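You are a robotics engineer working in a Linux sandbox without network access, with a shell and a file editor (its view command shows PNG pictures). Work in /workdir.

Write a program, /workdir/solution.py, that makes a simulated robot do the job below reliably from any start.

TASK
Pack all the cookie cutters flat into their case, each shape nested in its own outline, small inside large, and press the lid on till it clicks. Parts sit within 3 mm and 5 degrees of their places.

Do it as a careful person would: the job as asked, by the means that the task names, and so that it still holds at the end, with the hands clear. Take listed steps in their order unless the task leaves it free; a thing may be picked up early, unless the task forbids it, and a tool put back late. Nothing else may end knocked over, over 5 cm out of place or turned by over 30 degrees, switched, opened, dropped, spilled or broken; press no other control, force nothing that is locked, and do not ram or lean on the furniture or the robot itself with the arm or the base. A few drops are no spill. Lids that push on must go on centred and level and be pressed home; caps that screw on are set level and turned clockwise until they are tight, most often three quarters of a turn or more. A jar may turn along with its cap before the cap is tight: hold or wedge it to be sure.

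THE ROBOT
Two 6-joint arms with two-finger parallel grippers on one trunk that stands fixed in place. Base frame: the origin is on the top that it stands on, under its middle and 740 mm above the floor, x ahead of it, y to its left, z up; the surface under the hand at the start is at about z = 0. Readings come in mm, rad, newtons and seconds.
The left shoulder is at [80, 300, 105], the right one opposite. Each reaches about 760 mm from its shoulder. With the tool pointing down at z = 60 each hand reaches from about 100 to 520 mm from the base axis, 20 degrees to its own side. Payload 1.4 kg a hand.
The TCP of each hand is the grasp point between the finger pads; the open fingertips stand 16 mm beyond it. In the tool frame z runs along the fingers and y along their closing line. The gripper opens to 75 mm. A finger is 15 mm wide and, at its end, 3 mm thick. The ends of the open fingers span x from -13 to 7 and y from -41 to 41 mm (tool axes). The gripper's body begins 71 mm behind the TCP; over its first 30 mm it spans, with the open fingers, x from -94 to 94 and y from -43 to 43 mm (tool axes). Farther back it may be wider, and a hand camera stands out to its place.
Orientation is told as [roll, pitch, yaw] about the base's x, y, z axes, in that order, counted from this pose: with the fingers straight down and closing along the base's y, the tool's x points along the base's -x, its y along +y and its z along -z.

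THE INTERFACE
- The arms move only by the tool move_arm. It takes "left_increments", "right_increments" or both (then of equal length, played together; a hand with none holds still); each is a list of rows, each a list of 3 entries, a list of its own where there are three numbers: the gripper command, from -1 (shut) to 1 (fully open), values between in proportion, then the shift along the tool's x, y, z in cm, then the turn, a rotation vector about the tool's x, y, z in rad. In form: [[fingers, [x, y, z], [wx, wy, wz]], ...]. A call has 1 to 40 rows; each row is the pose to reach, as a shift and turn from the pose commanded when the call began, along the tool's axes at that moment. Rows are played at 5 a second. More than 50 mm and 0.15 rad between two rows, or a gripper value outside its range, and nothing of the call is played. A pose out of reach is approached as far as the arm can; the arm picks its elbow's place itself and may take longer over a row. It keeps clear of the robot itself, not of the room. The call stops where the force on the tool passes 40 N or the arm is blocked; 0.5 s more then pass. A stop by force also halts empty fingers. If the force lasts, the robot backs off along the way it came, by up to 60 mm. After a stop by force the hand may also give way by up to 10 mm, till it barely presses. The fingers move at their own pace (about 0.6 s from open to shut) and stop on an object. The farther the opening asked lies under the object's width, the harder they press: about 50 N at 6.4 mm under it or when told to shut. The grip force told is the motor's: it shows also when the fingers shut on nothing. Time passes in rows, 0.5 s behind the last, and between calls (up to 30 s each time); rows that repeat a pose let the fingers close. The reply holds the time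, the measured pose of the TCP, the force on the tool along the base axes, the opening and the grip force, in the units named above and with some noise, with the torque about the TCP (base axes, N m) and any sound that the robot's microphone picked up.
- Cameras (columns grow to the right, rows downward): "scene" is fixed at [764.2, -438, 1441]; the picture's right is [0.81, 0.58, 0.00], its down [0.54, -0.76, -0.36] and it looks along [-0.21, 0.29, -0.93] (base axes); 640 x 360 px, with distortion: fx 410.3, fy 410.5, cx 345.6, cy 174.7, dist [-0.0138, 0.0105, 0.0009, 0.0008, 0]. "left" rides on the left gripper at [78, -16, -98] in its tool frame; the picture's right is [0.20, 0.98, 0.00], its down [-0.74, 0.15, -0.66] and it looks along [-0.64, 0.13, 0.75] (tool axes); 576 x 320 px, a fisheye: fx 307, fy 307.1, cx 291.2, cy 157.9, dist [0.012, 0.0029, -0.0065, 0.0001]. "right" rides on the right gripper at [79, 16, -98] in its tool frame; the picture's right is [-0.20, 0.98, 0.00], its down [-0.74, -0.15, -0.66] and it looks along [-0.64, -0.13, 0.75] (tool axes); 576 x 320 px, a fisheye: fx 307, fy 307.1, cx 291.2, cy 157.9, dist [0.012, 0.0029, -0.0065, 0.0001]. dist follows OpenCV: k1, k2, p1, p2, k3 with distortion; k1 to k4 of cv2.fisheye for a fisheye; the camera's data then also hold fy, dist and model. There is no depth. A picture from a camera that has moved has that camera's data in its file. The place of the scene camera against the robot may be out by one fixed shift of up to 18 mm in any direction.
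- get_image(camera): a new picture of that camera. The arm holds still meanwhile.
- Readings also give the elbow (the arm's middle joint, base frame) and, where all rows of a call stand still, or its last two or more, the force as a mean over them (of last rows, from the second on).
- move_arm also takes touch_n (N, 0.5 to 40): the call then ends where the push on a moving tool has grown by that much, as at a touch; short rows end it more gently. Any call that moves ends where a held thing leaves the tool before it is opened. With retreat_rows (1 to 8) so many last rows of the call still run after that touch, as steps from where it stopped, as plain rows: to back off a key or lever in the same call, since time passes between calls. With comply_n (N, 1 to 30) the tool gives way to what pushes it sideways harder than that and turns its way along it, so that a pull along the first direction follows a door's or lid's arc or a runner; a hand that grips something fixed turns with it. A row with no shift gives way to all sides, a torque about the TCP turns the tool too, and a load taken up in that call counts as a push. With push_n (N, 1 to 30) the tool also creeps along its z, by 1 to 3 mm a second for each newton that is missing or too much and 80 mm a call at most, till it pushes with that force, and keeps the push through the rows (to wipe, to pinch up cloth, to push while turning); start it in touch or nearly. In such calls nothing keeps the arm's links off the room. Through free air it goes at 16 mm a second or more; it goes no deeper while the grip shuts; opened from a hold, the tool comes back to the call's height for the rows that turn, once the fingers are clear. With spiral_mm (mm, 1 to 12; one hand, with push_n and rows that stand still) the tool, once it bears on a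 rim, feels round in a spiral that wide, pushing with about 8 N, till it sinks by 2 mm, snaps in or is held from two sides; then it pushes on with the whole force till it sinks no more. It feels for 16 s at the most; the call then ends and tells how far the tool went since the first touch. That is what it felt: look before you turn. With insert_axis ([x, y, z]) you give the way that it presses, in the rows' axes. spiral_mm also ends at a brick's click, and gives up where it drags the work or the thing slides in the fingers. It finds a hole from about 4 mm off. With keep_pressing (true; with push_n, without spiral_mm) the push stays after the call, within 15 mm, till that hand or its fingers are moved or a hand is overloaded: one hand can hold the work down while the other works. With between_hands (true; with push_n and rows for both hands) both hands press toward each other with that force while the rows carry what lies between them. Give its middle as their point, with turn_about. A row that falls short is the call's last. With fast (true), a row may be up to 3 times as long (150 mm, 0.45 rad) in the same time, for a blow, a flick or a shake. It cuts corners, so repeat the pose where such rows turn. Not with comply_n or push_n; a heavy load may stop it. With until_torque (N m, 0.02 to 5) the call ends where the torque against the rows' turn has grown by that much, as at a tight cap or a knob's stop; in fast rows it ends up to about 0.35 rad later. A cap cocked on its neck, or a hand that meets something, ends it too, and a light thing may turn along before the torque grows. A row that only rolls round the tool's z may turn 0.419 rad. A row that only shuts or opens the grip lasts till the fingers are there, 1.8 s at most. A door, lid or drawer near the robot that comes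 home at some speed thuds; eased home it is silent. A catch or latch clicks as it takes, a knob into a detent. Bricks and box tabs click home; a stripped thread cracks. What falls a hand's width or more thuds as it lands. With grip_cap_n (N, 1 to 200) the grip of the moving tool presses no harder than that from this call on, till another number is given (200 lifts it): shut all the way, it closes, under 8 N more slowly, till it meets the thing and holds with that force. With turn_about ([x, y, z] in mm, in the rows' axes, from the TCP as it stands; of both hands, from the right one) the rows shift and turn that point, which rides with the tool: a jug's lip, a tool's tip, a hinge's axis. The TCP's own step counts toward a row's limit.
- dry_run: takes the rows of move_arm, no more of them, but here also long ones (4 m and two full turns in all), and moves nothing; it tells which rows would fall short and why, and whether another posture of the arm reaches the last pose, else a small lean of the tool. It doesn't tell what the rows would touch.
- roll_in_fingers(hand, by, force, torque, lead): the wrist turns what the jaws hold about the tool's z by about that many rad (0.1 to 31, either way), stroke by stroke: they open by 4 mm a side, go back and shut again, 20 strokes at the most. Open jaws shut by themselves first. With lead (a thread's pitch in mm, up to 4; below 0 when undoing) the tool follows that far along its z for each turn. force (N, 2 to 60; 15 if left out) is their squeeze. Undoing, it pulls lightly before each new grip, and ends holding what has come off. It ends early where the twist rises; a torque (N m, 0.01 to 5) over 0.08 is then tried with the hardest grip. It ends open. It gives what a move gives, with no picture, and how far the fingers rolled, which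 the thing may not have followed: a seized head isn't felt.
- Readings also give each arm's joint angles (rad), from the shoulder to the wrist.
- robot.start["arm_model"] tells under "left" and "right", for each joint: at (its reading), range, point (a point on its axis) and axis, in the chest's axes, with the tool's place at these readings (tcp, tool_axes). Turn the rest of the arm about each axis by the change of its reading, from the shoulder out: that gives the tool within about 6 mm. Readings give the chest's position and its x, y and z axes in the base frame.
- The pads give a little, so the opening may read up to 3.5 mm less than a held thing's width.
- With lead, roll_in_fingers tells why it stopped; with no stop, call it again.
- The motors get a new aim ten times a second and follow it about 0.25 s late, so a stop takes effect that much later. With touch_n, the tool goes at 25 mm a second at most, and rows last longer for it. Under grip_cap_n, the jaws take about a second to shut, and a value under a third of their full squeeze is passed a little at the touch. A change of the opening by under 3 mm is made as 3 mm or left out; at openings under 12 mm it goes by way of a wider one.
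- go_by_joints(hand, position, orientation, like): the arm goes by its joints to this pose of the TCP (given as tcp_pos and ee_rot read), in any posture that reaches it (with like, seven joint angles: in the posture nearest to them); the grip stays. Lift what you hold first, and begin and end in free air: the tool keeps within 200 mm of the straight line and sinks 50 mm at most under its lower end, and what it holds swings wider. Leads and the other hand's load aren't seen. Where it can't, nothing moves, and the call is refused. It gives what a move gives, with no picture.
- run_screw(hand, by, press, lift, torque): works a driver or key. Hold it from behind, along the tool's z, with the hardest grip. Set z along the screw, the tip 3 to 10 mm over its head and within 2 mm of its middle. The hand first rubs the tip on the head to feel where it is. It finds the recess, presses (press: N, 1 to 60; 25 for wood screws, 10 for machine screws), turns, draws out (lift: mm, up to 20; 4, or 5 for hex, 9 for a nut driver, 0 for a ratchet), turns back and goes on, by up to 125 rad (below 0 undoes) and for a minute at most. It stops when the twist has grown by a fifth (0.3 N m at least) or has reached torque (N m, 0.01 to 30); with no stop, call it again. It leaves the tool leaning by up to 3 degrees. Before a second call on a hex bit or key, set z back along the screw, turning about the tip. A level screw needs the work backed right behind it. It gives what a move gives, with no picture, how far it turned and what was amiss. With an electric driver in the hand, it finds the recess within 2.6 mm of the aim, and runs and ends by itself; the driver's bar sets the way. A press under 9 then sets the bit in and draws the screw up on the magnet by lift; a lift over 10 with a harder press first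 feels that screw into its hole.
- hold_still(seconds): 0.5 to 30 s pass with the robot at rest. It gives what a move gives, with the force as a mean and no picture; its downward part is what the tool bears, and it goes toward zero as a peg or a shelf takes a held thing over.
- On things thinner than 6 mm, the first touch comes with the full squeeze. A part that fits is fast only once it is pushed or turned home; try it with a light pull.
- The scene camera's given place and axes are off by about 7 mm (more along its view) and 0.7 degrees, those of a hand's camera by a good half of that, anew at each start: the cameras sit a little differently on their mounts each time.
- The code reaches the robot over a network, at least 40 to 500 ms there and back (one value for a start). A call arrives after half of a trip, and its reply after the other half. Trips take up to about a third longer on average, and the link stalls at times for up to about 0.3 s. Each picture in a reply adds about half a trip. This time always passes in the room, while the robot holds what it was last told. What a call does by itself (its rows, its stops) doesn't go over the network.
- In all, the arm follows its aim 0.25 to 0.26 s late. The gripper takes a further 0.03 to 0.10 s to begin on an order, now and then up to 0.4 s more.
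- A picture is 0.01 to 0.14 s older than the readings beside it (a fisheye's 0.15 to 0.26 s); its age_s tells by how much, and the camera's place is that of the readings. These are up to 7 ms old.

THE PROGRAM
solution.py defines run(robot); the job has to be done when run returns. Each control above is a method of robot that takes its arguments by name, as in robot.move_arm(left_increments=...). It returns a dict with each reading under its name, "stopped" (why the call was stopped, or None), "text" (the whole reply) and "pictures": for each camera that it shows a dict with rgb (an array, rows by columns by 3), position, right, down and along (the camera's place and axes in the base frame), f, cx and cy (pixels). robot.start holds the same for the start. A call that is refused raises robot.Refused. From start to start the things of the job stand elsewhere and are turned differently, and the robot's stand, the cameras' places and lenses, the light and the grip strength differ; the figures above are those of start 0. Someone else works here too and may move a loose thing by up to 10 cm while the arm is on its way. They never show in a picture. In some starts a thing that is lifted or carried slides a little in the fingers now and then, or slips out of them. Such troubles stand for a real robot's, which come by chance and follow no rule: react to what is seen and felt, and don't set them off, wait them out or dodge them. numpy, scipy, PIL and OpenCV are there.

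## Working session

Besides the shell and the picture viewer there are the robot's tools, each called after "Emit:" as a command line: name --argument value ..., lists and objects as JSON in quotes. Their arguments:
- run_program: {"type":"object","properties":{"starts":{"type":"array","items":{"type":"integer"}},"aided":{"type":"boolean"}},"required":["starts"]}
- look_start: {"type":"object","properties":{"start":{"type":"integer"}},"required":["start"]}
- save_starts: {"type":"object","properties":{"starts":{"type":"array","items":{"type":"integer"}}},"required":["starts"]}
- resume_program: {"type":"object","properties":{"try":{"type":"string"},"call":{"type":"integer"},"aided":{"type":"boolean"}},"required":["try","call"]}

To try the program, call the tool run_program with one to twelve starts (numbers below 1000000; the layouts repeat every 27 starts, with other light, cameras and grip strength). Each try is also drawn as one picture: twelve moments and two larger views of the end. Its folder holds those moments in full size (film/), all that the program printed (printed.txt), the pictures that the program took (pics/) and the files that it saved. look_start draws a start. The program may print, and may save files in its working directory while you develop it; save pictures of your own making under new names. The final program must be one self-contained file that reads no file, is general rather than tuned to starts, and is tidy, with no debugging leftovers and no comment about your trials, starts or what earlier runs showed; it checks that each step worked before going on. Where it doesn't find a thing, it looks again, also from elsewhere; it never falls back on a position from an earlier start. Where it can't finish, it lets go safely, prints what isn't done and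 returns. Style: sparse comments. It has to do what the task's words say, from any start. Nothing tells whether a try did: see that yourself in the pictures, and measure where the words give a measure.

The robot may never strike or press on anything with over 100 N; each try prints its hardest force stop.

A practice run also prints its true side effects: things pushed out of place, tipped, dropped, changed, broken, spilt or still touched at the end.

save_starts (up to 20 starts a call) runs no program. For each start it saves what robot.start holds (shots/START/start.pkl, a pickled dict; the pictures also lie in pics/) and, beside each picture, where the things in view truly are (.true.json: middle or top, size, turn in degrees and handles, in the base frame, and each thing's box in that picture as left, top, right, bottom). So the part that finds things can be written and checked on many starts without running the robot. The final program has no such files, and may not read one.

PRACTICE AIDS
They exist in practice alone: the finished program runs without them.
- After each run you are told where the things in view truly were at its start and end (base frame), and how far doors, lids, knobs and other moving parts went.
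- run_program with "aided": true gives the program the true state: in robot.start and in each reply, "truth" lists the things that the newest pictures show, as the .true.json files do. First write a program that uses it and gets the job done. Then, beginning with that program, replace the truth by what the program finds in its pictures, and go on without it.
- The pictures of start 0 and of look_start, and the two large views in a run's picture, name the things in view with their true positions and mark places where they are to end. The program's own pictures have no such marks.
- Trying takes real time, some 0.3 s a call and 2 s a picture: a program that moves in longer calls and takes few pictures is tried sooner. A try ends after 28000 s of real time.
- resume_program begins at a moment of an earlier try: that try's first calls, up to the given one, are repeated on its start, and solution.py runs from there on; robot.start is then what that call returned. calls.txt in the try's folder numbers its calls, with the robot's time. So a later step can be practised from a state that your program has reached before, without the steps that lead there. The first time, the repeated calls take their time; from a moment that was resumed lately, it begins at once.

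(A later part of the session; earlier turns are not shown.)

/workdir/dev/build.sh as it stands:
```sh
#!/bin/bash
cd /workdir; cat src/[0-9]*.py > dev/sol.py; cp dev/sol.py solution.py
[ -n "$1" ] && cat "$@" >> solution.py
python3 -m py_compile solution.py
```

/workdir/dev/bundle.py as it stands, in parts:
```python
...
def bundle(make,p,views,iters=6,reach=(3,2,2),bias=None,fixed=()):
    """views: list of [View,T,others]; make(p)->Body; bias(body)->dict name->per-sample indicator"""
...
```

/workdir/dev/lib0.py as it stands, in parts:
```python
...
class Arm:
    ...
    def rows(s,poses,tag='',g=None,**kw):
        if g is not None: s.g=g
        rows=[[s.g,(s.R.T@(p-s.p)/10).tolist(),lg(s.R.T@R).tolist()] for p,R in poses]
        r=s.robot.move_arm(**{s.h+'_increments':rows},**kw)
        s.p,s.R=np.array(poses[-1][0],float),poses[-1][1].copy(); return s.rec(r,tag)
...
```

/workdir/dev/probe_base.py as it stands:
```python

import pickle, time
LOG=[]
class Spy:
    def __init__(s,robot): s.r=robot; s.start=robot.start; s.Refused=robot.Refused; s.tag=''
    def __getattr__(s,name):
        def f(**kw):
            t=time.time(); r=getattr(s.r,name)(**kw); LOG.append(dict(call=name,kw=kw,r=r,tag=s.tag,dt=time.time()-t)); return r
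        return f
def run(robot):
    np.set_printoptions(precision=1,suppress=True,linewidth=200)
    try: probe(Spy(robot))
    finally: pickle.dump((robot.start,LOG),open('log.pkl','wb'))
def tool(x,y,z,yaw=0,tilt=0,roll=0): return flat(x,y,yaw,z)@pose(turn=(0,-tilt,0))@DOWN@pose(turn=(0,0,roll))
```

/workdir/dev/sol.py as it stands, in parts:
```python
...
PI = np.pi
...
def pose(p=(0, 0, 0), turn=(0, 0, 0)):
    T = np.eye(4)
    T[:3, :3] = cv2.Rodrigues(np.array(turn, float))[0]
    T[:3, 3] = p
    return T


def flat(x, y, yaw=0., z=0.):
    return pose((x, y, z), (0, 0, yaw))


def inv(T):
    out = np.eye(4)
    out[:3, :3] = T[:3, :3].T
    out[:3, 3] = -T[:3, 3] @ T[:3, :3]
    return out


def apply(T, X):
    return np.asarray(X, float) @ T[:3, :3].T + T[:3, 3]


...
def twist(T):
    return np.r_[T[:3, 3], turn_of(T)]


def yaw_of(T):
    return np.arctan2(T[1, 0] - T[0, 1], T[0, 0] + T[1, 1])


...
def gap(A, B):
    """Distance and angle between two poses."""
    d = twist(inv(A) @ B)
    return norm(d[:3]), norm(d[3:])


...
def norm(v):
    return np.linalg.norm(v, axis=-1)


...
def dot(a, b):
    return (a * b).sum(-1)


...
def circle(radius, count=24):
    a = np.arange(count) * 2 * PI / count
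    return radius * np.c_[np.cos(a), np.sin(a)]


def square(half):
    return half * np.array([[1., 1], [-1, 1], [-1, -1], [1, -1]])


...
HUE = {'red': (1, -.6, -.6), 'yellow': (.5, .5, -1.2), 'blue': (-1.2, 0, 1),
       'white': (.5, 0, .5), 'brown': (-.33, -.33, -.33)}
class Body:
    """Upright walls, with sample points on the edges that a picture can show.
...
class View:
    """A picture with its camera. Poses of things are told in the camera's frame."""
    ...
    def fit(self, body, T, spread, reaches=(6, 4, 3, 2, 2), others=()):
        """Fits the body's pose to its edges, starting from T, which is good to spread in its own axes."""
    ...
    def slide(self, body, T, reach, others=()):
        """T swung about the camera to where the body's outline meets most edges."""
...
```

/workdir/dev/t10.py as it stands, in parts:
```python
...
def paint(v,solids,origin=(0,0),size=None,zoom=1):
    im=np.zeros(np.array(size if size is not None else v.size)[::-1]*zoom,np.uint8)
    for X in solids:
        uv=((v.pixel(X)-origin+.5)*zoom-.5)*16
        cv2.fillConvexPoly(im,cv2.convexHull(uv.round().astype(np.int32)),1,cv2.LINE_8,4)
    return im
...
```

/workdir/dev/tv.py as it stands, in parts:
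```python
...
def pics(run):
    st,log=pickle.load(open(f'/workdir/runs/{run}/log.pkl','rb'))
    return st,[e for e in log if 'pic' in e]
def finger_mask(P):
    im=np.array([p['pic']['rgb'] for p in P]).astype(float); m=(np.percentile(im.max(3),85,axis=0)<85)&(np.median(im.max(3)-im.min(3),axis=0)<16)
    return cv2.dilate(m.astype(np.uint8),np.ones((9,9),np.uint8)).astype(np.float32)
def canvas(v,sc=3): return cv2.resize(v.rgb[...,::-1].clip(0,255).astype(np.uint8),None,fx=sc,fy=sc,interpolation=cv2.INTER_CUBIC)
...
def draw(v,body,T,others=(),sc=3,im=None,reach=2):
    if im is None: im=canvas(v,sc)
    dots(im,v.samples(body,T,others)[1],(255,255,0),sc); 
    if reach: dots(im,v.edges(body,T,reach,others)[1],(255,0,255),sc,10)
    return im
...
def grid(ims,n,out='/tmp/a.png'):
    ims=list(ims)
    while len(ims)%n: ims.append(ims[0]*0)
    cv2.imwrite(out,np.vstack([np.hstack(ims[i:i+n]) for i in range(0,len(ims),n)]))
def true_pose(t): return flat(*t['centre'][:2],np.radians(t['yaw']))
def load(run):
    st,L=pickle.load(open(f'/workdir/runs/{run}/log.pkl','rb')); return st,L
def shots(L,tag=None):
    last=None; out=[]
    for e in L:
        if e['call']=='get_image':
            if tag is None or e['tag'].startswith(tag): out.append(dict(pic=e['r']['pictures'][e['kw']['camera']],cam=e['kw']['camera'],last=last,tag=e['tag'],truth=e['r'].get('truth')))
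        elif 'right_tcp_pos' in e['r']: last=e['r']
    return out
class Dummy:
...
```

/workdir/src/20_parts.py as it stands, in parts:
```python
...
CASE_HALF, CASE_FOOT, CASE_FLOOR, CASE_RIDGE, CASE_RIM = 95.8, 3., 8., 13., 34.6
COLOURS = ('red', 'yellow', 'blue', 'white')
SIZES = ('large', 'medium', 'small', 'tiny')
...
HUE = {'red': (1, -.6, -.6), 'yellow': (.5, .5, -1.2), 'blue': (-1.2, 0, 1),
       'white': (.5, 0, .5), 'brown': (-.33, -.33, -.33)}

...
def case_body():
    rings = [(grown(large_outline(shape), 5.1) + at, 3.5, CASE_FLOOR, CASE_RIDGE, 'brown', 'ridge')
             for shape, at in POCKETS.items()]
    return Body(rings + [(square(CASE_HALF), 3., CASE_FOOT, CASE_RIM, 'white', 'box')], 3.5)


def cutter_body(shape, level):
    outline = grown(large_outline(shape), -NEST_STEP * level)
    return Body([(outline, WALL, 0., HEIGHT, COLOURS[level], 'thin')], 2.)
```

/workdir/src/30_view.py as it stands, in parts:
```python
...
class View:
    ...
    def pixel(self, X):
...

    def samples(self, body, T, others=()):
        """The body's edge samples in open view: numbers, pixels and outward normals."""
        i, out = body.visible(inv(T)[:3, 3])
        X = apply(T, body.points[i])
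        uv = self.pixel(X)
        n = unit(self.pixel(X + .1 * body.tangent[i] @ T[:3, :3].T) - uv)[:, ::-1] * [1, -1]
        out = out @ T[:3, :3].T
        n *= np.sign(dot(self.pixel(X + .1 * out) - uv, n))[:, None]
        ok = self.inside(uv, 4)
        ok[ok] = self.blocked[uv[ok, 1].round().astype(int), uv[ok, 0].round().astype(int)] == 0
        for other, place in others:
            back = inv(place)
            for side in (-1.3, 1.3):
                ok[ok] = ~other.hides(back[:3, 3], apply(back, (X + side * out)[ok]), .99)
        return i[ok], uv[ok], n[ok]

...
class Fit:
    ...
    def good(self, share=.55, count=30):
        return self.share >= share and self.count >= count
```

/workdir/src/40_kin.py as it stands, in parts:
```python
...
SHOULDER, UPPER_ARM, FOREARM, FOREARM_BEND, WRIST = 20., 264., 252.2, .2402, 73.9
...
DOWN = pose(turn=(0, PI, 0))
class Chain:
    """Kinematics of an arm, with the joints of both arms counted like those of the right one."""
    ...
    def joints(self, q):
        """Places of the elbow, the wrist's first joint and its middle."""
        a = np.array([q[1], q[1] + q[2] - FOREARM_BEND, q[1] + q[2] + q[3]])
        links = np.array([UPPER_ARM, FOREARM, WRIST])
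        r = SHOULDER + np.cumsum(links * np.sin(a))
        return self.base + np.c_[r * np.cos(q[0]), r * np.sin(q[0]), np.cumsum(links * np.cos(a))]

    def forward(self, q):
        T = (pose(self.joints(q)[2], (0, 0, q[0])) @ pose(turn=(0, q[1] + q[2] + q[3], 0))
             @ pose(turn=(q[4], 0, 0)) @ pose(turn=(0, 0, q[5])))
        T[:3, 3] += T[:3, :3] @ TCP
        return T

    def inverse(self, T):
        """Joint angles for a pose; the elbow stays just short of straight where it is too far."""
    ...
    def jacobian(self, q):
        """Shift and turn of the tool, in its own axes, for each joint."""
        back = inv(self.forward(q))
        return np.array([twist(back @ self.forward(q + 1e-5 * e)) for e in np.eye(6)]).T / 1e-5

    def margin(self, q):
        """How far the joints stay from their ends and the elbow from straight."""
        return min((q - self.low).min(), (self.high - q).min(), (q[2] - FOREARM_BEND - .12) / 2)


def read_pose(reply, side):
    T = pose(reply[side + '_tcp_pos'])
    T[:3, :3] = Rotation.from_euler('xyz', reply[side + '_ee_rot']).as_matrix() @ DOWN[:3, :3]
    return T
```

View /tmp/a.png

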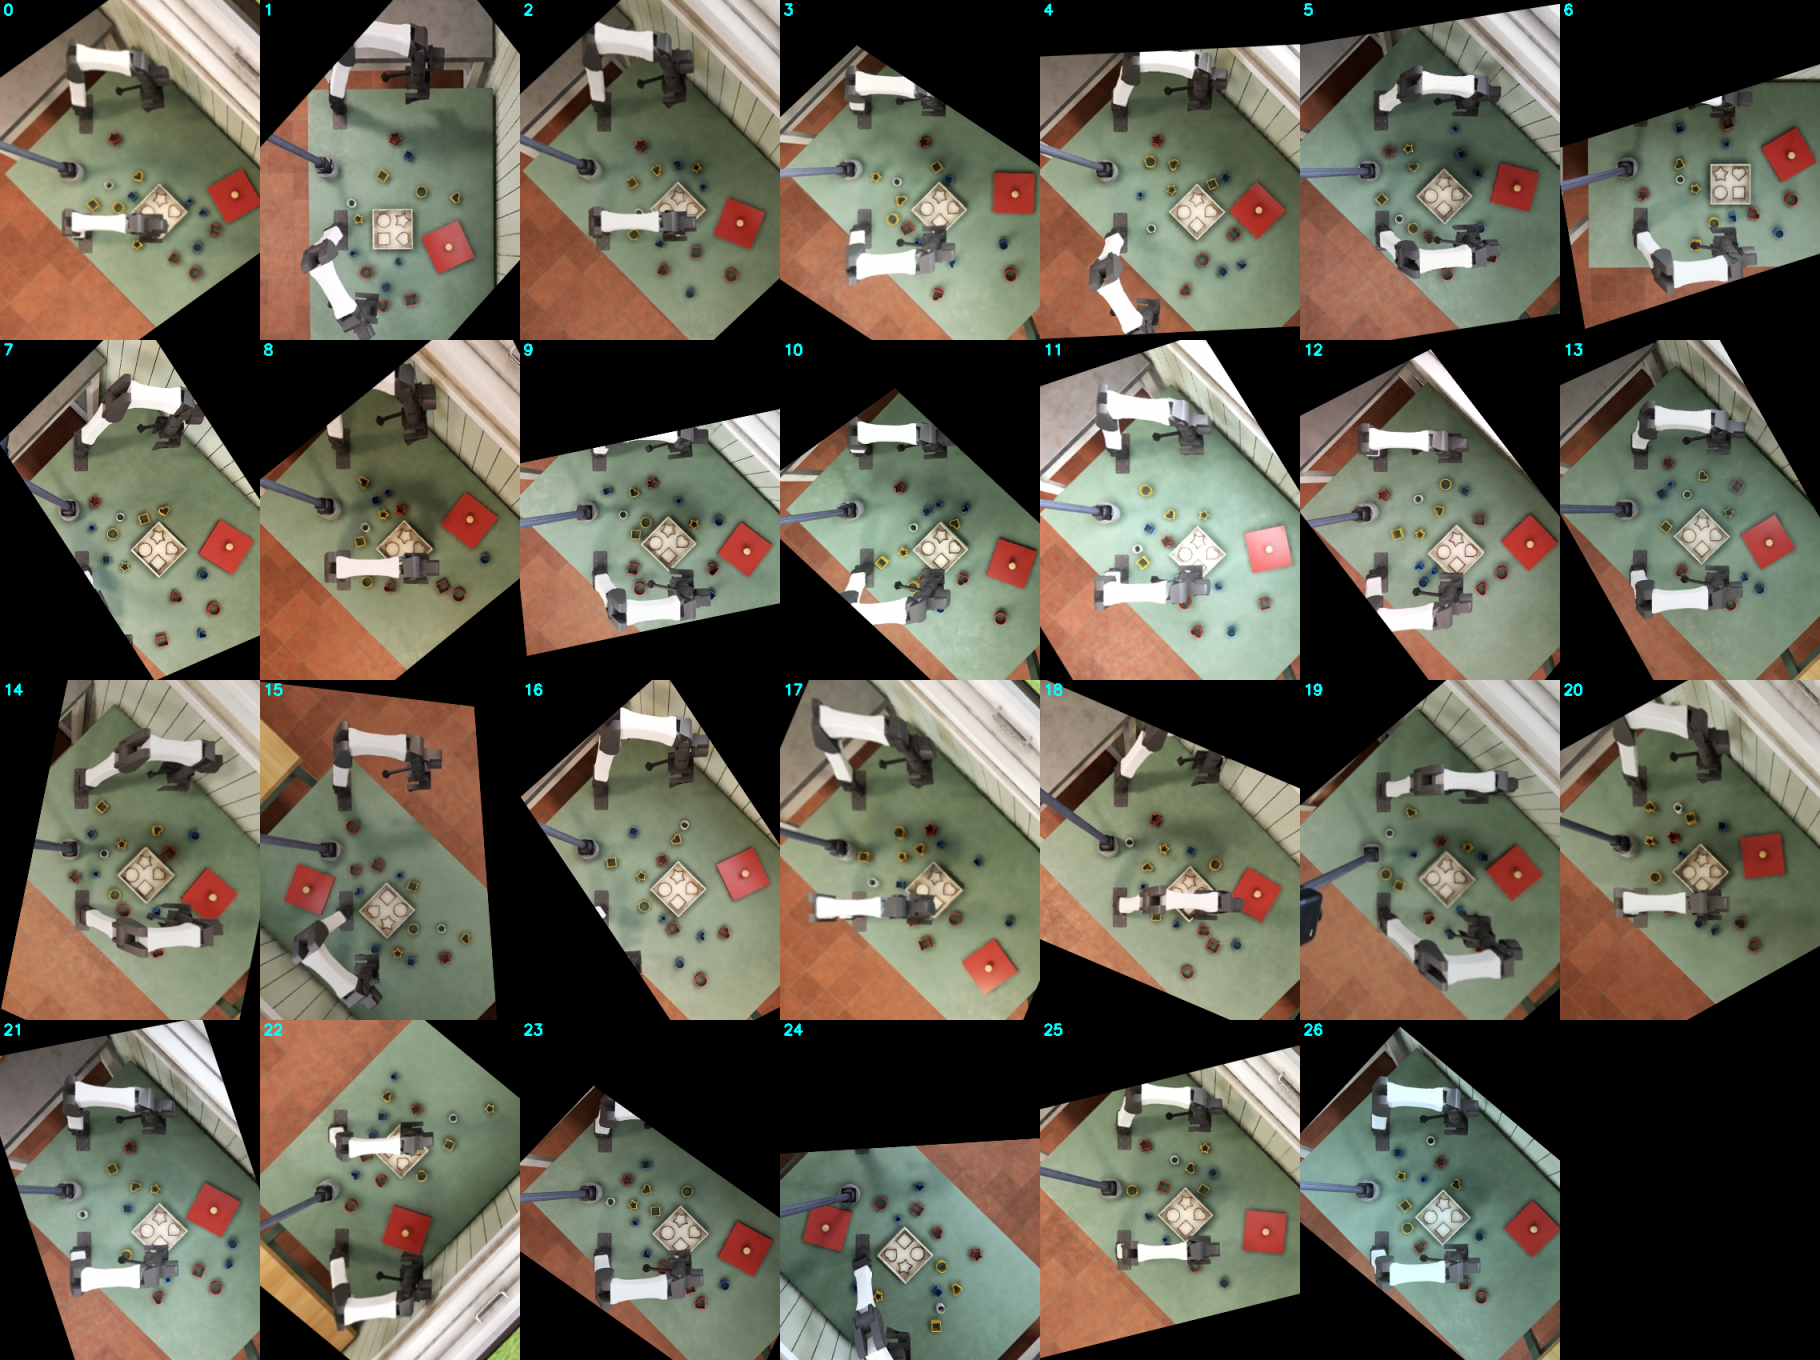

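```bash
cd /workdir/dev; cat > t12.py <<'EOF'
from bundle import *
import sol
sol.HUE['wood']=(0,.7,.3)
st,P=pics('006_start1'); fm=finger_mask(P)
def make(p):
    return Body([(square(100),99.,0.,p['zt'],'red','box'),(circle(p['R'],16),p['R']-.5,p['z0'],p['z1'],'wood','box')],3.5)
P0=dict(zt=12,R=14,z0=35,z1=42); V=[]
t=[x for x in st['truth'] if 'lid' in x['name']][0]
st2,out=pickle.load(open('/tmp/fits_006_start1.pkl','rb'))
o=out[14]; E=inv(View(o[0]['pic']).told)@true_pose(o[4])@inv(o[1])
b=make(P0)
for e in P[15:19]:
    v=View(e['pic']); v.blocked=fm; T=inv(v.told@E)@true_pose(t); T=v.slide(b,T,30); f=v.fit(b,T,[10,10,10,.05,.05,.05],(8,8,8,6,4,3)); print(f.share,f.count); V.append([v,f.place])
p=bundle(make,P0,V,10,reach=(6,5,4,3,2))
grid([draw(v,make(p),T,sc=2) for v,T in V][1:3],1)
EOF
python3 t12.py
```

```text
0.9125 146
0.9130434782608695 147
0.8920454545454546 157
0.8956043956043956 163
{'zt': 4.82, 'R': 16.46, 'z0': 33.61, 'z1': 33.25} med 0.074 in 0.974
   sd [1.1  0.12 1.08 1.07]
```

View /tmp/a.png

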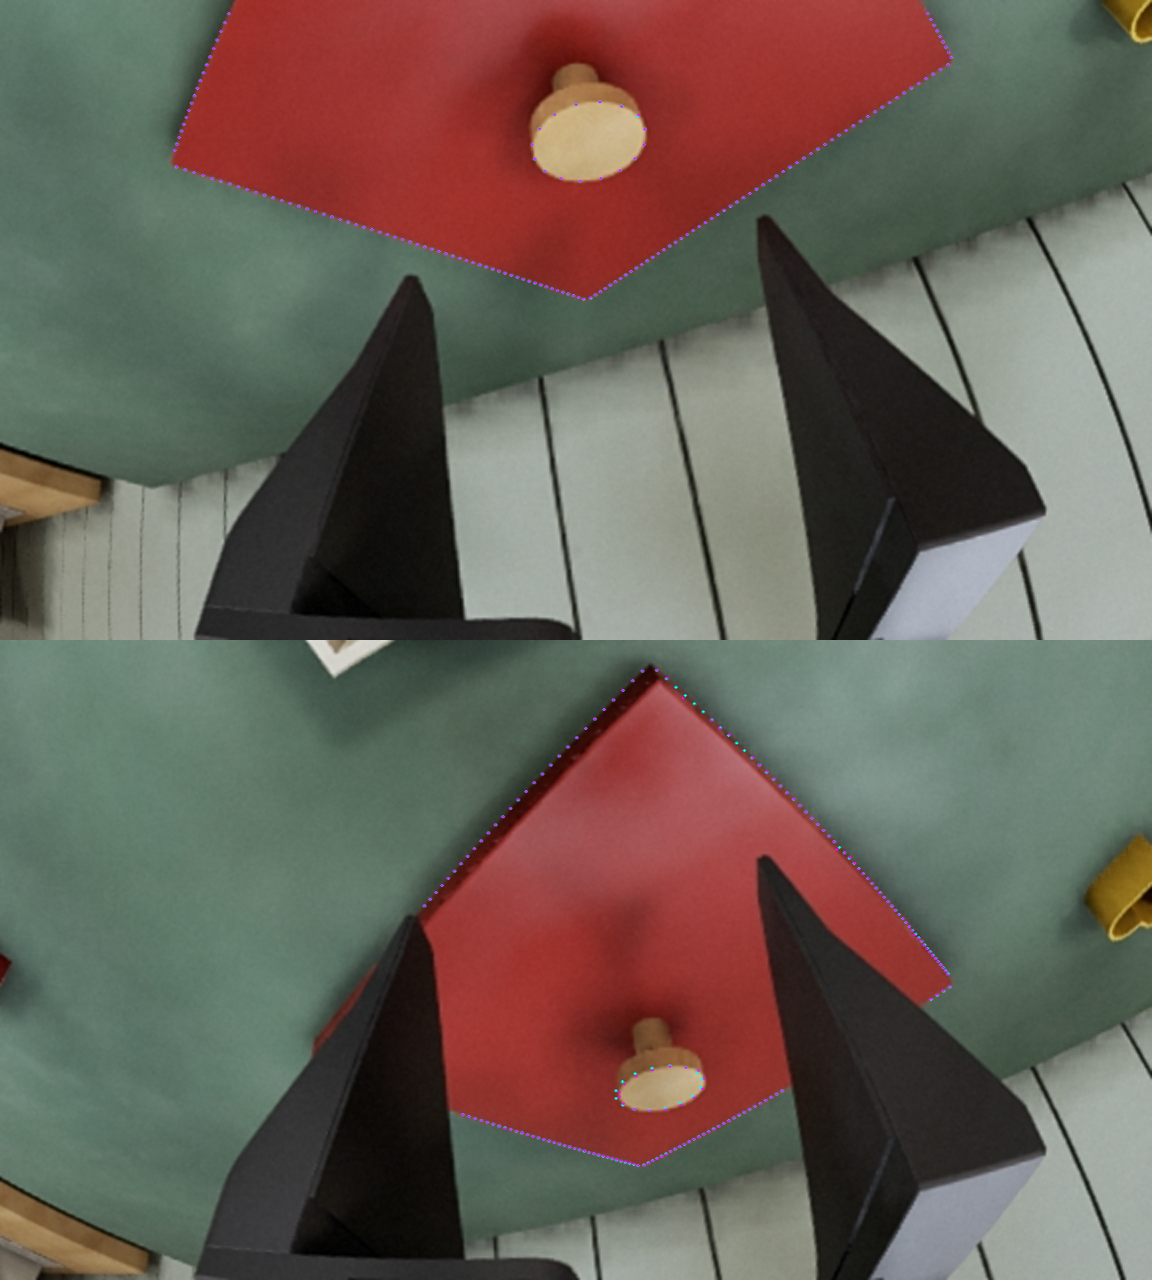

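```bash
cd /workdir; python3 - <<'EOF'
s=open('src/20_parts.py').read()
s=s.replace("COLOURS = (","LID_HALF, LID_TOP, KNOB_RADIUS, KNOB_FOOT, KNOB_TOP = 100., 13.5, 16.3, 33., 42.\nCOLOURS = (")
s=s.replace("'brown': (-.33, -.33, -.33)}","'brown': (-.33, -.33, -.33), 'wood': (0, .7, .3)}")
s=s.replace('''def cutter_body(''','''def lid_body():
    return Body([(square(LID_HALF), LID_HALF - 1, 0., LID_TOP, 'red', 'box'),
                 (circle(KNOB_RADIUS, 16), KNOB_RADIUS - 1, KNOB_TOP - .5, KNOB_TOP, 'wood', 'box')], 3.5)


def cutter_body(''')
open('src/20_parts.py','w').write(s)
s=open('src/30_view.py').read()
s=s.replace('''    def samples(self''','''    def paint(self, solids, corner=(0, 0), size=None, zoom=1):
        """Mask of convex solids, each given by its corners."""
        mask = np.zeros(np.array(self.size if size is None else size)[::-1] * zoom, np.uint8)
        for uv in ((self.pixel(np.asarray(solids)) - corner + .5) * zoom - .5) * 16:
            cv2.fillConvexPoly(mask, cv2.convexHull(uv.round().astype(np.int32)), 1, cv2.LINE_8, 4)
        return mask

    def samples(self''')
open('src/30_view.py','w').write(s)
EOF
cat > src/50_arm.py <<'EOF'
class Joints:
    """Drives an arm by the angles that its motors read, allowing for their friction."""

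    GAIN = np.array([.6, .8, 1.1, .45, .4, .6])
    SCATTER = np.array([2.5, 3., 2.5, 1.2, 1., 2.5]) / 1000

    def __init__(self, robot, side):
        self.robot, self.side, self.chain = robot, side, Chain(robot.start, side)
        self.drag = np.array([[4, 14, 9, 13, 8, 8], [4, 19, 19, 8, 8, 8]]) / 1000
        self.stick = np.array([[5, 30, 17, 9, 9, 10], [5, 32, 23, 11, 9, 10]]) / 1000
        self.opening = 75.
        self.read(robot.start)
        self.aim, self.sure = self.q, False

    def read(self, reply):
        q = np.array(reply[self.side + '_joint angles'])[[0, 1, 3, 4, 5, 6]] - [0, 0, 0, 0, PI / 2, 0]
        if self.side == 'left':
            q *= [-1, 1, 1, 1, -1, -1]
        weight = np.array([10, 10, 10, 1500, 1500, 1500])
        J = self.chain.jacobian(q) * weight[:, None]
        miss = twist(inv(self.chain.forward(q)) @ read_pose(reply, self.side)) * weight
        self.q = q + np.linalg.solve(J.T @ J + 2000 ** 2 * np.eye(6), J.T @ miss)
        self.width = reply[self.side + '_finger_gap']
        self.reply = reply

    def anchor(self):
        """Makes the commanded pose known again, by an absolute order to stay in place."""
        q = np.clip(self.q, self.chain.low + .03, self.chain.high - .03)
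        q[2] = max(q[2], FOREARM_BEND + .15)
        T = self.chain.forward(q)
        angles = Rotation.from_matrix((T @ DOWN)[:3, :3]).as_euler('xyz')
        try:
            self.read(self.robot.go_by_joints(hand=self.side, position=T[:3, 3].tolist(), orientation=angles.tolist()))
            self.aim, self.sure = q, True
        except self.robot.Refused:
            self.aim = self.q

    def play(self, rows, **options):
        """Plays rows of joint angles and tells why it was stopped, if it was."""
        for k in range(0, len(rows), 40):
            part = np.clip(rows[k:k + 40], self.chain.low + .002, self.chain.high - .002)
            back = inv(self.chain.forward(self.aim))
            steps = [twist(back @ self.chain.forward(q)) for q in part]
            steps = [[self.opening / 37.5 - 1, (d[:3] / 10).tolist(), d[3:].tolist()] for d in steps]
            self.read(self.robot.move_arm(**{self.side + '_increments': steps}, **options))
            self.aim = part[-1]
            if self.reply['stopped'] or 'out of reach' in self.reply['text']:
                self.aim, self.sure = self.q, False
                return self.reply['stopped'] or 'out of reach'
        return None

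    def spaced(self, path, step):
        """The path from the commanded pose on, cut into rows of at most step mm."""
        path = [self.aim] + list(path)
        fine = [a + (b - a) * k / 4 for a, b in zip(path, path[1:]) for k in range(4)] + path[-1:]
        poses = [self.chain.forward(q) for q in fine]
        sizes = [max(np.multiply(gap(A, B), (1, 330))) for A, B in zip(poses, poses[1:])]
        length = np.r_[0, np.cumsum(sizes) + 1e-6 * np.arange(1, len(fine))]
        marks = np.linspace(0, length[-1], int(length[-1] / step) + 2)[1:]
        return list(np.array([np.interp(marks, length, column) for column in np.array(fine).T]).T)

    def follow(self, path, step=38., **options):
        """Runs through the joint angles, leading each joint by its friction."""
        lead, led = np.zeros(6), []
        for a, b in zip([self.q] + path[:-1], path):
            lead = np.where(b - a > .002, self.drag[0], np.where(b - a < -.002, -self.drag[1], lead / 2))
            led.append(b + lead)
        return self.play(self.spaced(led, step) + led[-1:], **options)

    def nudge(self, change):
        """Shifts joints by small angles with one pulse just past their static friction."""
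        before, way, joint = self.q, (change < 0).astype(int), np.arange(6)
        push = np.sign(change) * (self.stick[way, joint] + np.abs(change) / self.GAIN)
        rest = before + change
        stopped = self.play(self.spaced([before + push], 46.) + [rest, rest])
        short = (np.abs(change) - (self.q - before) * np.sign(change)) * (change != 0)
        self.stick[way, joint] += np.clip(.6 * short / self.GAIN, -.005, .005)
        return stopped

    def best_nudge(self, J, miss):
        """The joint shifts that best undo a weighted miss, given that each shift scatters."""
        best, least, size = np.zeros(6), dot(miss, miss), dot(J.T, J.T)
        for used in itertools.product((False, True), repeat=6):
            used = np.array(used)
            if used.any():
                A, change = J[:, used], np.zeros(6)
                change[used] = np.linalg.solve(A.T @ A + np.diag(.06 * size[used] + 1), A.T @ miss)
                cost = norm(J @ change - miss) ** 2 + dot(size, used * self.SCATTER ** 2 + .06 * change ** 2)
                if cost < least:
                    best, least = change, cost
        return best


FINGER = np.array([[16, -7.1, 5.5, 2.1], [-15.2, -30, 8, 6.2], [-49.8, -47, 8.3, 20.5], [-63.7, -64, 9.7, 24]])


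def finger_solids(side, width):
    """A finger as three wedges, in the tool's frame."""
    cuts = np.array([[[x, side * (width / 2 + .8 + y), z] for x in (back, front) for y in (0, thick)]
                     for z, back, front, thick in FINGER])
    return np.concatenate([cuts[:-1], cuts[1:]], axis=1)


class Arm(Joints):
    """An arm that learns from its camera how its true pose differs from the readings.

    The state of the Kalman filter: joint offsets (6), sag under load (3), the
    camera's seat (6), and x, y, yaw of the case (3) and of one other thing (3).
    """

    SLOT = {'case': slice(15, 18), 'thing': slice(18, 21)}

    def __init__(self, robot, side):
        super().__init__(robot, side)
        self.state = np.r_[np.zeros(6), .018, -.03, .03, np.zeros(12)]
        self.cover = np.diag(np.r_[.02, [.04] * 5, .012, .025, .03, [4.] * 3, [.007] * 3, [1e3] * 6] ** 2)
        self.seat, self.last_look = None, self.q

    def offsets(self, q, state):
        elbow, wrist, hand = norm((self.chain.joints(q) - self.chain.base)[:, :2]) * np.r_[np.sign(q[1] + .08), 1, 1]
        hand += 55 * np.sin(q[1] + q[2] + q[3])
        load = [(hand + .8 * wrist + 1.2 * elbow) / 1000 - .6, (hand + .8 * wrist - 1.8 * elbow) / 1000 - .35,
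                (hand - wrist) / 1000]
        return state[:6] + np.r_[0, state[6:9] * load, 0, 0]

    def tool(self, q=None, state=None):
        q, state = self.q if q is None else q, self.state if state is None else state
        return self.chain.forward(q + self.offsets(q, state))

    def mount(self, state=None):
        state = self.state if state is None else state
        return pose(state[9:12], state[12:15]) @ self.seat

    def camera(self):
        return self.tool() @ self.mount()

    def angles(self, T):
        """The readings at which the tool truly has pose T."""
        q = self.chain.inverse(T)
        return q - self.offsets(q - self.state[:6], self.state)

    def look(self):
        """A picture of the hand's camera, with the gripper marked as blocking it."""
        view = View(self.robot.get_image(camera=self.side)['pictures'][self.side])
        if self.seat is None:
            self.seat = inv(read_pose(self.reply, self.side)) @ view.told
        solids = np.vstack([finger_solids(side, self.width) for side in (-1, 1)])
        mask = view.paint(apply(inv(self.mount()), solids))
        mask[274:, 100:480] = 1
        view.blocked = cv2.dilate(mask, np.ones((7, 7), np.uint8)).astype(np.float32)
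        moved = np.abs(self.q - self.last_look).sum()
        self.cover[:6, :6] += np.eye(6) * .002 ** 2 * moved
        self.last_look = self.q
        return view

    def correct(self, predict, noise, gate):
        """One iterated Kalman step; predict gives the miss for a state."""
        state = self.state
        for _ in range(3):
            miss = predict(state)
            J = np.array([predict(state + 1e-5 * e) - miss for e in np.eye(len(state))]).T / 1e-5
            S = J @ self.cover @ J.T + noise(J)
            miss = miss + J @ (self.state - state)
            K = np.linalg.solve(S, J @ self.cover).T
            state = self.state - K @ miss
        if miss @ np.linalg.solve(S, miss) > gate ** 2:
            return False
        self.state, self.cover = state, self.cover - K @ S @ K.T
        return True

    def find_fingertips(self, view):
        """Learns the camera's seat from where the fingertips show."""
        tips, seen = [], []
        for side in (-1, 1):
            solids = finger_solids(side, self.width)
            tips.append(solids[0, :4].mean(0))
            tip = view.pixel(apply(inv(self.mount()), tips[-1]))
            u, v = (tip - [20, 16]).astype(int)
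            shape = view.paint(apply(inv(self.mount()), solids), (u, v), (40, 44), 8).astype(np.float32)
            shape = cv2.GaussianBlur(cv2.resize(shape, (40, 44), interpolation=cv2.INTER_AREA), (0, 0), .8)
            window = view.rgb[v - 22:v + 66, u - 22:u + 62].max(2)
            score = cv2.matchTemplate(-np.minimum(window, np.percentile(window, 45)), shape, cv2.TM_CCOEFF_NORMED)
            _, best, _, at = cv2.minMaxLoc(cv2.resize(score, None, fx=10, fy=10, interpolation=cv2.INTER_CUBIC))
            if best < .95:
                return False
            seen.append(tip + (np.array(at) + .5) / 10 - 22.5)
        return self.correct(lambda state: (view.pixel(apply(inv(self.mount(state)), tips)) - seen).ravel(),
                            lambda J: np.eye(4) * .6 ** 2, 5)

    def place_of(self, slot, state=None):
        return flat(*(self.state if state is None else state)[self.SLOT[slot]])

    def learn(self, slot, fit, fresh=False):
        """Takes in the sight of a thing that stands flat on the table, and tells where it is."""
        def miss(state):
            return twist(inv(fit.place) @ inv(self.tool(self.q, state) @ self.mount(state)) @ self.place_of(slot, state))

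        def noise(J):
            play = J[:, :6] * np.array([3, 1, 1, 1.5, 2, 2]) / 1000
            floor = np.array([.3, .3, .6, .006, .006, .004]) ** 2
            return 3 * np.linalg.inv(fit.information) + np.diag(floor) + play @ play.T

        if fresh or not self.correct(miss, noise, 6):
            T, part = self.camera() @ fit.place, self.SLOT[slot]
            self.state[part] = T[0, 3], T[1, 3], yaw_of(T)
            self.cover[part] = self.cover[:, part] = 0
            self.cover[part, part] = np.diag([100., 100., .3]) ** 2
            self.correct(miss, noise, 6)
        return self.place_of(slot)

    def trim(self, point, goal, tolerance, tries=6):
        """Brings a frame that rides on the tool to a goal pose; tolerance is along and about the goal's axes."""
        for _ in range(tries):
            def miss(q):
                return twist(inv(goal) @ self.tool(q) @ point) / tolerance
            now = miss(self.q)
            if norm(now) < 1:
                return True
            J = np.array([miss(self.q + 1e-5 * e) - now for e in np.eye(6)]).T / 1e-5
            change = self.best_nudge(J, -now)
            if not change.any():
                break
            if self.nudge(change * min(1, .02 / np.abs(change).max())):
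                return False
        return norm(miss(self.q)) < 2


EOF
cat >> dev/probe_base.py <<'EOF'
def truth(r,name):
    t=[t for t in r['truth'] if name in t['name']]
    return flat(*t[0]['centre'][:2],np.radians(t[0]['yaw'])) if t else None
def go(a,T,**k):
    q=a.angles(T)
    if a.chain.margin(q)<0: print('MARGIN',a.chain.margin(q),q*1000); return None
    if not a.sure: a.anchor()
    s=a.follow([q],**k); print('go',s,round(a.chain.margin(q),2),(a.q-q)*1000); return q
def see(a,slot,body,T,fresh=False):
    v=a.look(); P=inv(a.camera())@T
    if fresh: P=v.slide(body,P,50)
    f=v.fit(body,P,[15,15,15,.1,.1,.1],(8,8,6,4,3,2,2)); W=a.camera()@f.place
    print('see',slot,round(f.share,2),f.count,twist(inv(T)@W)*[1,1,1,1e3,1e3,1e3])
    if f.good(.5): T=a.learn(slot,f,fresh); print('   state',a.state[:9]*1000,a.state[9:12],a.state[12:15]*1000)
    return T,v,f
def polar(a,az,r,z,tilt=0,roll=0): 
    b=a.chain.base; return tool(b[0]+r*np.cos(az),b[1]+r*np.sin(az),z,az,tilt,roll)
EOF
cat > dev/p9.py <<'EOF'
def probe(robot):
    R=Arm(robot,'right'); C=truth(robot.start,'cookie'); Lid=truth(robot.start,'lid'); cb=case_body(); lb=lid_body()
    az=np.arctan2(C[1,3]+300,C[0,3]-60)
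    robot.tag='cal'
    go(R,polar(R,az,400,90,.1)); print('tips',R.find_fingertips(R.look()))
    C,_,_=see(R,'case',cb,C,True)
    for roll,r in ((1.3,380),(-1.3,380)):
        go(R,polar(R,az,r,80,0,roll)); C,_,_=see(R,'case',cb,C)
    q0=go(R,polar(R,az,410,75,.1))
    for j in (0,4,5,3):
        for d in (.03,.015,0,-.03,-.015,0):
            q=R.q.copy(); q[j]=q0[j]+d; robot.tag=f'lash{j}'; R.follow([q],step=10); print(j,d,(R.q-q)*1000); R.look()
    robot.tag='lid'
    az=np.arctan2(Lid[1,3]+300,Lid[0,3]-60)
    go(R,polar(R,az,600,110,.75)); Lid,_,_=see(R,'thing',lb,Lid,True)
    go(R,polar(R,az,660,60,.85)); Lid,_,_=see(R,'thing',lb,Lid)
    go(R,polar(R,az,660,45,.8)); R.look()
    R.opening=0
    r0=norm(Lid[:2,3]-[60,-300])-85
    robot.tag='drag'
    go(R,polar(R,az,r0-12,45,.75)); R.look()
    for z in (24,16,8):
        R.follow([R.angles(polar(R,az,r0-12,z,.75))],step=5); print(z,R.tool()[:3,3],R.reply['right_force'],R.reply['stopped'])
    R.look()
    for r in (r0-40,r0-70):
        R.follow([R.angles(polar(R,az,r-12,8,.7))],step=8); print(r,R.tool()[:3,3],R.reply['right_force'],R.reply['stopped']); R.look()
    go(R,polar(R,az,r0-90,70,.7)); see(R,'thing',lb,Lid,True)
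EOF
dev/build.sh dev/probe_base.py dev/p9.py
```

```text
(no output)
```

Emit:
run_program --starts '[0]' --aided true

```text
start 0: the program ran to its end; ended at 64 s after 74 calls; force stops 1, the hardest at 40 N; side effects: none; picture: runs/009_start0/film.png
truly, at the start (base frame, mm): large star cutter middle [208.0, 167.0, 11.0], turned 174.0 degrees; medium star cutter middle [325.0, -356.0, 11.0], turned -27.0 degrees; small star cutter middle [585.0, -144.0, 11.0], turned -52.0 degrees; large heart cutter middle [501.0, -429.0, 11.0], turned -73.0 degrees; medium heart cutter middle [331.0, -25.0, 11.0], turned 37.0 degrees; small heart cutter middle [649.0, -197.0, 11.0], turned -175.0 degrees; large round cutter middle [610.0, -498.0, 11.0], turned -43.0 degrees; medium round cutter middle [231.0, -176.0, 11.0], turned -63.0 degrees; small round cutter middle [622.0, -373.0, 11.0], turned -83.0 degrees; tiny round cutter middle [184.0, -65.0, 11.0], turned -57.0 degrees; large square cutter middle [708.0, -286.0, 11.0], turned -104.0 degrees; medium square cutter middle [106.0, -161.0, 11.0], turned -46.0 degrees; small square cutter middle [299.0, -119.0, 11.0], turned 46.0 degrees; cutter case lid middle [805.0, -118.0, 21.0], turned 120.0 degrees; cookie cutter case middle [438.0, -198.0, 18.0], turned -45.0 degrees
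truly, at the end (base frame, mm): large star cutter middle [208.0, 167.0, 11.0], turned 174.0 degrees; medium star cutter middle [325.0, -356.0, 11.0], turned -27.0 degrees; small star cutter middle [585.0, -144.0, 11.0], turned -52.0 degrees; large heart cutter middle [501.0, -429.0, 11.0], turned -73.0 degrees; medium heart cutter middle [331.0, -25.0, 11.0], turned 37.0 degrees; small heart cutter middle [649.0, -197.0, 11.0], turned -175.0 degrees; large round cutter middle [610.0, -498.0, 11.0], turned -43.0 degrees; small round cutter middle [622.0, -373.0, 11.0], turned -83.0 degrees; tiny round cutter middle [184.0, -65.0, 11.0], turned -57.0 degrees; large square cutter middle [708.0, -286.0, 11.0], turned -104.0 degrees; medium square cutter middle [106.0, -161.0, 11.0], turned -46.0 degrees; small square cutter middle [299.0, -119.0, 11.0], turned 46.0 degrees; cutter case lid middle [805.0, -118.0, 21.0], turned 120.0 degrees; cookie cutter case middle [438.0, -198.0, 18.0], turned -45.0 degrees
 -6.2 -16.5 -35.1 -25.9   3.2  17.8 -30.8  29.7] [ 0.1 -0.   0.7] [-0.8 -1.1  0.1]
go None 0.24 [ 5.9  6.6 -6.   3.1 -1.5 -3.7]
see case 0.83 372 [ 1.7 -5.1 -0.4 -2.7 -5.4 -8.1]
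   state [  0.6  -6.  -17.6 -34.9 -29.4  -3.   17.4 -30.6  30.4] [3.2 1.3 0.6] [ 0.4  0.5 -0.3]
go None 0.24 [ 0.8 -3.9  5.  -2.6 -3.2 10.6]
see case 0.77 381 [-2.6  1.3  0.6  3.2  6.8 13.8]
   state [ -2.1  -4.5 -17.7 -36.6 -26.7   5.5  17.1 -30.7  30.3] [3.4 0.8 0.7] [ 0.6  2.9 -0. ]
go None 0.26 [ 3.3 -9.2 -0.6  3.4 -0.8 -8.6]
0 0.03 [-0.2 -1.6  2.3 -1.4 -1.3  3.5]
0 0.015 [ 4.2 -0.4 -0.   0.3  1.1  0.6]
0 0 [ 2.   0.6  0.2 -0.4  0.1  0.9]
0 -0.03 [ 0.2 -0.6  0.9 -0.6  0.5  0.4]
0 -0.015 [-1.4 -0.1  0.1  0.1 -0.2 -0.2]
0 0 [ 1.2 -0.5  0.3  0.6 -0.1 -0.1]
4 0.03 [-0.1  0.4 -0.  -0.4 -3.9 -0. ]
4 0.015 [-0.9 -0.2  0.   0.2  1.9 -0.3]
4 0 [-1.4  0.8 -1.1  0.5  1.2  0.2]
4 -0.03 [ 1.   0.3 -0.6  0.9  5.1  0.4]
4 -0.015 [-1.4  0.1 -0.5 -0.4 -2.7 -0.6]
4 0 [-0.  -0.9  2.  -1.3 -0.7 -0. ]
5 0.03 [-0.3  0.5 -1.8  1.9 -1.9 -3.3]
5 0.015 [-0.   0.  -0.  -0.1 -0.1  4.7]
5 0 [-0.3  0.3 -0.1 -0.4  0.2  2.2]
5 -0.03 [ 0.8  0.1 -0.1 -0.1 -0.1  2.6]
5 -0.015 [-0.5  0.1 -0.1 -0.1  0.2 -7.2]
5 0 [-0.7  0.5 -1.2  1.  -0.1 -4.9]
3 0.03 [ 0.1 -1.4  1.8  3.   0.1  0. ]
3 0.015 [-0.   0.9 -1.6  6.   0.3 -0. ]
3 0 [-0.9  0.3 -0.1  9.1 -0.8  0.5]
3 -0.03 [-0.1 -0.7 -0.3  8.7 -0.1 -0.1]
3 -0.015 [2.1 0.2 0.3 8.2 0.  0. ]
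3 0 [ 0.4  0.6 -1.2 10.1  0.3 -0.7]
go None 0.24 [ 2.9 -5.9 -6.7 10.6  2.3  3.3]
see thing 0.92 205 [ -4.1 -23.   -4.8   9.7   6.6  -0.2]
   state [ -1.8  -9.9 -13.8 -38.2 -27.   16.2  12.7 -34.6  26.3] [3.3 0.4 1.3] [0.5 2.9 0.3]
go None 0.1 [ -1.3   0.7 -21.    8.7   2.4   1.7]
see thing 0.4 96 [ -1.2   1.5   2.7 -21.4   2.9  -5.4]
MARGIN -0.05004034026038624 [ 241.4 1299.2  260.1  838.4   27.   -16.2]
MARGIN -0.05010667014517868 [ 241.4 1308.8  260.   879.    27.   -16.2]
24 [ 701.3 -142.4   33.4] [1.9, 0.8, 4.0] None
16 [ 703.7 -141.7   38.7] [-3.2, -1.7, 5.5] None
8 [ 706.2 -140.9   63.4] [-3.8, -1.7, 11.8] None
666.2555401135313 [ 688.3 -147.1    4.4] [1.9, 0.9, 3.3] None
636.2555401135313 [ 692.9 -143.1   55.5] [-11.4, -2.0, -0.1] stopped in row 5 (right hand): the force on the tool passed its limit at 40 N (the readings are from after the stop); the commanded pose is now the measured one
go None 0.14 [  0.   -2.3  -5.1 -13.7  -6.4  -3.3]
see thing 0.91 210 [ 1.9  1.2 -3.  11.1 -1.2  2.3]
   state [ -1.7  -8.9 -16.5 -41.  -27.2  17.5  11.3 -35.   23.7] [3.4 0.4 0.9] [0.5 2.4 0.4]
```

```bash
cd /workdir/dev; cat > t6.py <<'EOF'
from tv import *
st,L=load('009_start0')
S=shots(L,'lash'); a=Arm(Dummy(st),'right'); b=case_body()
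a.state[:15]=np.r_[np.array([-2.1,-4.5,-17.7,-36.6,-26.7,5.5,17.1,-30.7,30.3])/1000,3.4,.8,.7,.0006,.003,0]
fm=finger_mask(S)
C=true_pose([t for t in st['truth'] if t['name'].startswith('cookie')][0]); prev=None
for s in S:
    a.read(s['last']); v=View(s['pic']); v.blocked=fm; a.seat=inv(read_pose(s['last'],'right'))@v.told
    T=v.slide(b,inv(a.camera())@C,30); f=v.fit(b,T,[15,15,15,.1,.1,.1],(8,8,6,4,3,2,2))
    if prev is None: C=a.camera()@f.place; prev=a.q
    W=C@inv(f.place)@inv(a.mount()); qt=a.angles(W)
    print(s['tag'],round(f.share,2),f.count,(a.q-prev)*1000,(qt-a.q)*1000,W[:3,3]-a.tool()[:3,3])
for e in L:
    if e['tag']=='drag' and e['call']=='move_arm': print([l for l in e['r']['text'].split('\n') if 'reach' in l or 'right_joint' in l])
S=shots(L,'lid')+shots(L,'drag'); grid([canvas(View(s['pic']),1.5) for s in S[:6]],2)
EOF
python3 t6.py
```

```text
lash0 0.77 390 [0. 0. 0. 0. 0. 0.] [ 0.   -0.06 -0.01  0.01  0.   -0.  ] [-0.  0. -0.]
lash0 0.79 402 [-10.57  -0.35  -0.04   0.26   1.07   0.58] [ 5.36  0.05 -1.67  1.41 -1.04 -0.26] [-0.61  2.27  0.37]
lash0 0.79 398 [-27.83   0.28   0.21  -0.1    1.17   1.46] [ 5.28  1.9  -3.3   1.74 -1.74 -0.74] [-0.34  2.41  0.03]
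lash0 0.81 403 [-59.64  -0.36   1.11  -0.71   1.66   1.86] [ 4.91  1.58 -3.88  2.26 -1.35 -0.34] [-0.19  2.24  0.3 ]
lash0 0.78 392 [-46.19  -0.43   1.25  -0.58   1.49   1.61] [-0.74  2.1  -4.83  2.84 -2.17 -0.52] [0.39 0.13 0.33]
lash0 0.79 399 [-28.65  -0.96   1.53  -0.01   1.38   1.48] [-0.22 -0.93  0.03 -0.16 -1.71 -0.98] [0.01 0.16 0.33]
lash4 0.8 397 [-28.74  -0.6    1.48  -0.38  28.12   1.44] [ 0.8   1.   -2.51  0.74 -4.22  0.05] [0.11 1.1  0.16]
lash4 0.8 398 [-29.6   -0.76   1.52  -0.22  18.89   1.19] [ 1.52  1.08 -2.58  0.74  1.09 -0.93] [0.29 0.5  0.17]
lash4 0.8 401 [-30.96  -0.01   0.43   0.25   3.22   1.41] [ 2.4   0.21 -0.2  -0.37  1.48 -0.62] [-0.06  0.72 -0.07]
lash4 0.79 400 [-30.01   0.32  -0.19   1.19 -22.84   1.77] [ 2.24  0.82 -2.29  0.74  4.36  0.64] [0.27 0.3  0.18]
lash4 0.8 403 [-31.38   0.4   -0.69   0.84 -15.64   1.21] [ 2.17  0.31 -1.63  0.83 -3.82 -0.79] [-0.22  1.48  0.26]
lash4 0.8 401 [-31.39  -0.48   1.35  -0.48   1.37   1.21] [ 3.07  2.73 -5.27  3.05 -4.63  0.09] [-0.1   2.08  0.19]
lash5 0.78 394 [-31.72  -0.    -0.48   1.42  -0.49  31.82] [ 2.28  0.6  -2.37  0.89 -1.41 -2.78] [0.04 1.09 0.31]
lash5 0.79 400 [-31.77   0.01  -0.51   1.35  -0.6   24.8 ] [ 3.08  0.08 -0.42 -0.16 -1.21  1.77] [-0.27  1.52  0.04]
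lash5 0.8 400 [-32.02   0.26  -0.63   0.98  -0.39   7.31] [ 3.44  0.41 -0.96 -0.05 -1.94  0.34] [-0.24  1.74  0.03]
lash5 0.8 400 [-31.19   0.38  -0.69   0.92  -0.5  -22.32] [ 3.12  1.27 -3.3   1.54 -0.86  5.53] [-0.07  1.71  0.27]
lash5 0.78 394 [-31.68   0.46  -0.84   0.81  -0.32 -17.16] [ 3.39  1.21 -2.26  0.94 -1.34 -2.23] [-0.12  1.54  0.04]
lash5 0.8 403 [-32.39   0.96  -2.01   1.77  -0.4    0.14] [ 3.07 -0.57  0.58 -1.34 -2.54 -2.92] [-0.21  1.55  0.04]
lash3 0.76 394 [-32.29  -0.39  -0.18  30.96  -0.31   0.18] [ 2.75  1.83 -3.13 -0.33 -3.01 -1.67] [ 0.35  1.68 -0.03]
lash3 0.78 401 [-32.3    0.51  -1.77  18.98   0.     0.17] [ 4.27  1.67 -3.68  2.7  -0.63 -0.25] [-0.3   1.81  0.23]
lash3 0.8 406 [-33.16   0.8   -1.84   6.99  -0.79   0.7 ] [ 4.81 -3.15  4.1  -2.39 -1.02  0.21] [-0.86  1.98  0.21]
lash3 0.83 395 [-33.28   0.13  -2.1  -23.4   -0.86   0.65] [ 4.4  -0.61  0.19  2.54 -1.7   0.21] [-1.18  1.88  0.2 ]
lash3 0.81 399 [-31.15   0.3   -1.79  -8.85  -0.84   0.7 ] [ 1.63  1.65 -3.08  1.2  -2.45 -0.91] [0.12 1.11 0.07]
lash3 0.79 398 [-30.76   0.88  -3.02   8.03  -0.5    0.03] [ 1.7   1.06 -2.74  0.88 -0.75 -1.25] [0.2  0.84 0.21]
['right_joint angles: [0.243, 1.311, 0.0, 0.279, 0.813, 1.597, -0.016]']
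['right_joint angles: [0.243, 1.29, 0.0, 0.311, 0.787, 1.599, -0.016]']
['right_joint angles: [0.243, 1.278, 0.0, 0.257, 0.812, 1.599, -0.016]']
['right_joint angles: [0.241, 1.349, 0.0, 0.274, 0.869, 1.597, -0.016]']
['right_joint angles: [0.243, 1.093, 0.0, 0.642, 0.637, 1.587, -0.014]']
['right_joint angles: [0.241, 1.03, 0.0, 0.63, 0.819, 1.592, -0.019]']
```

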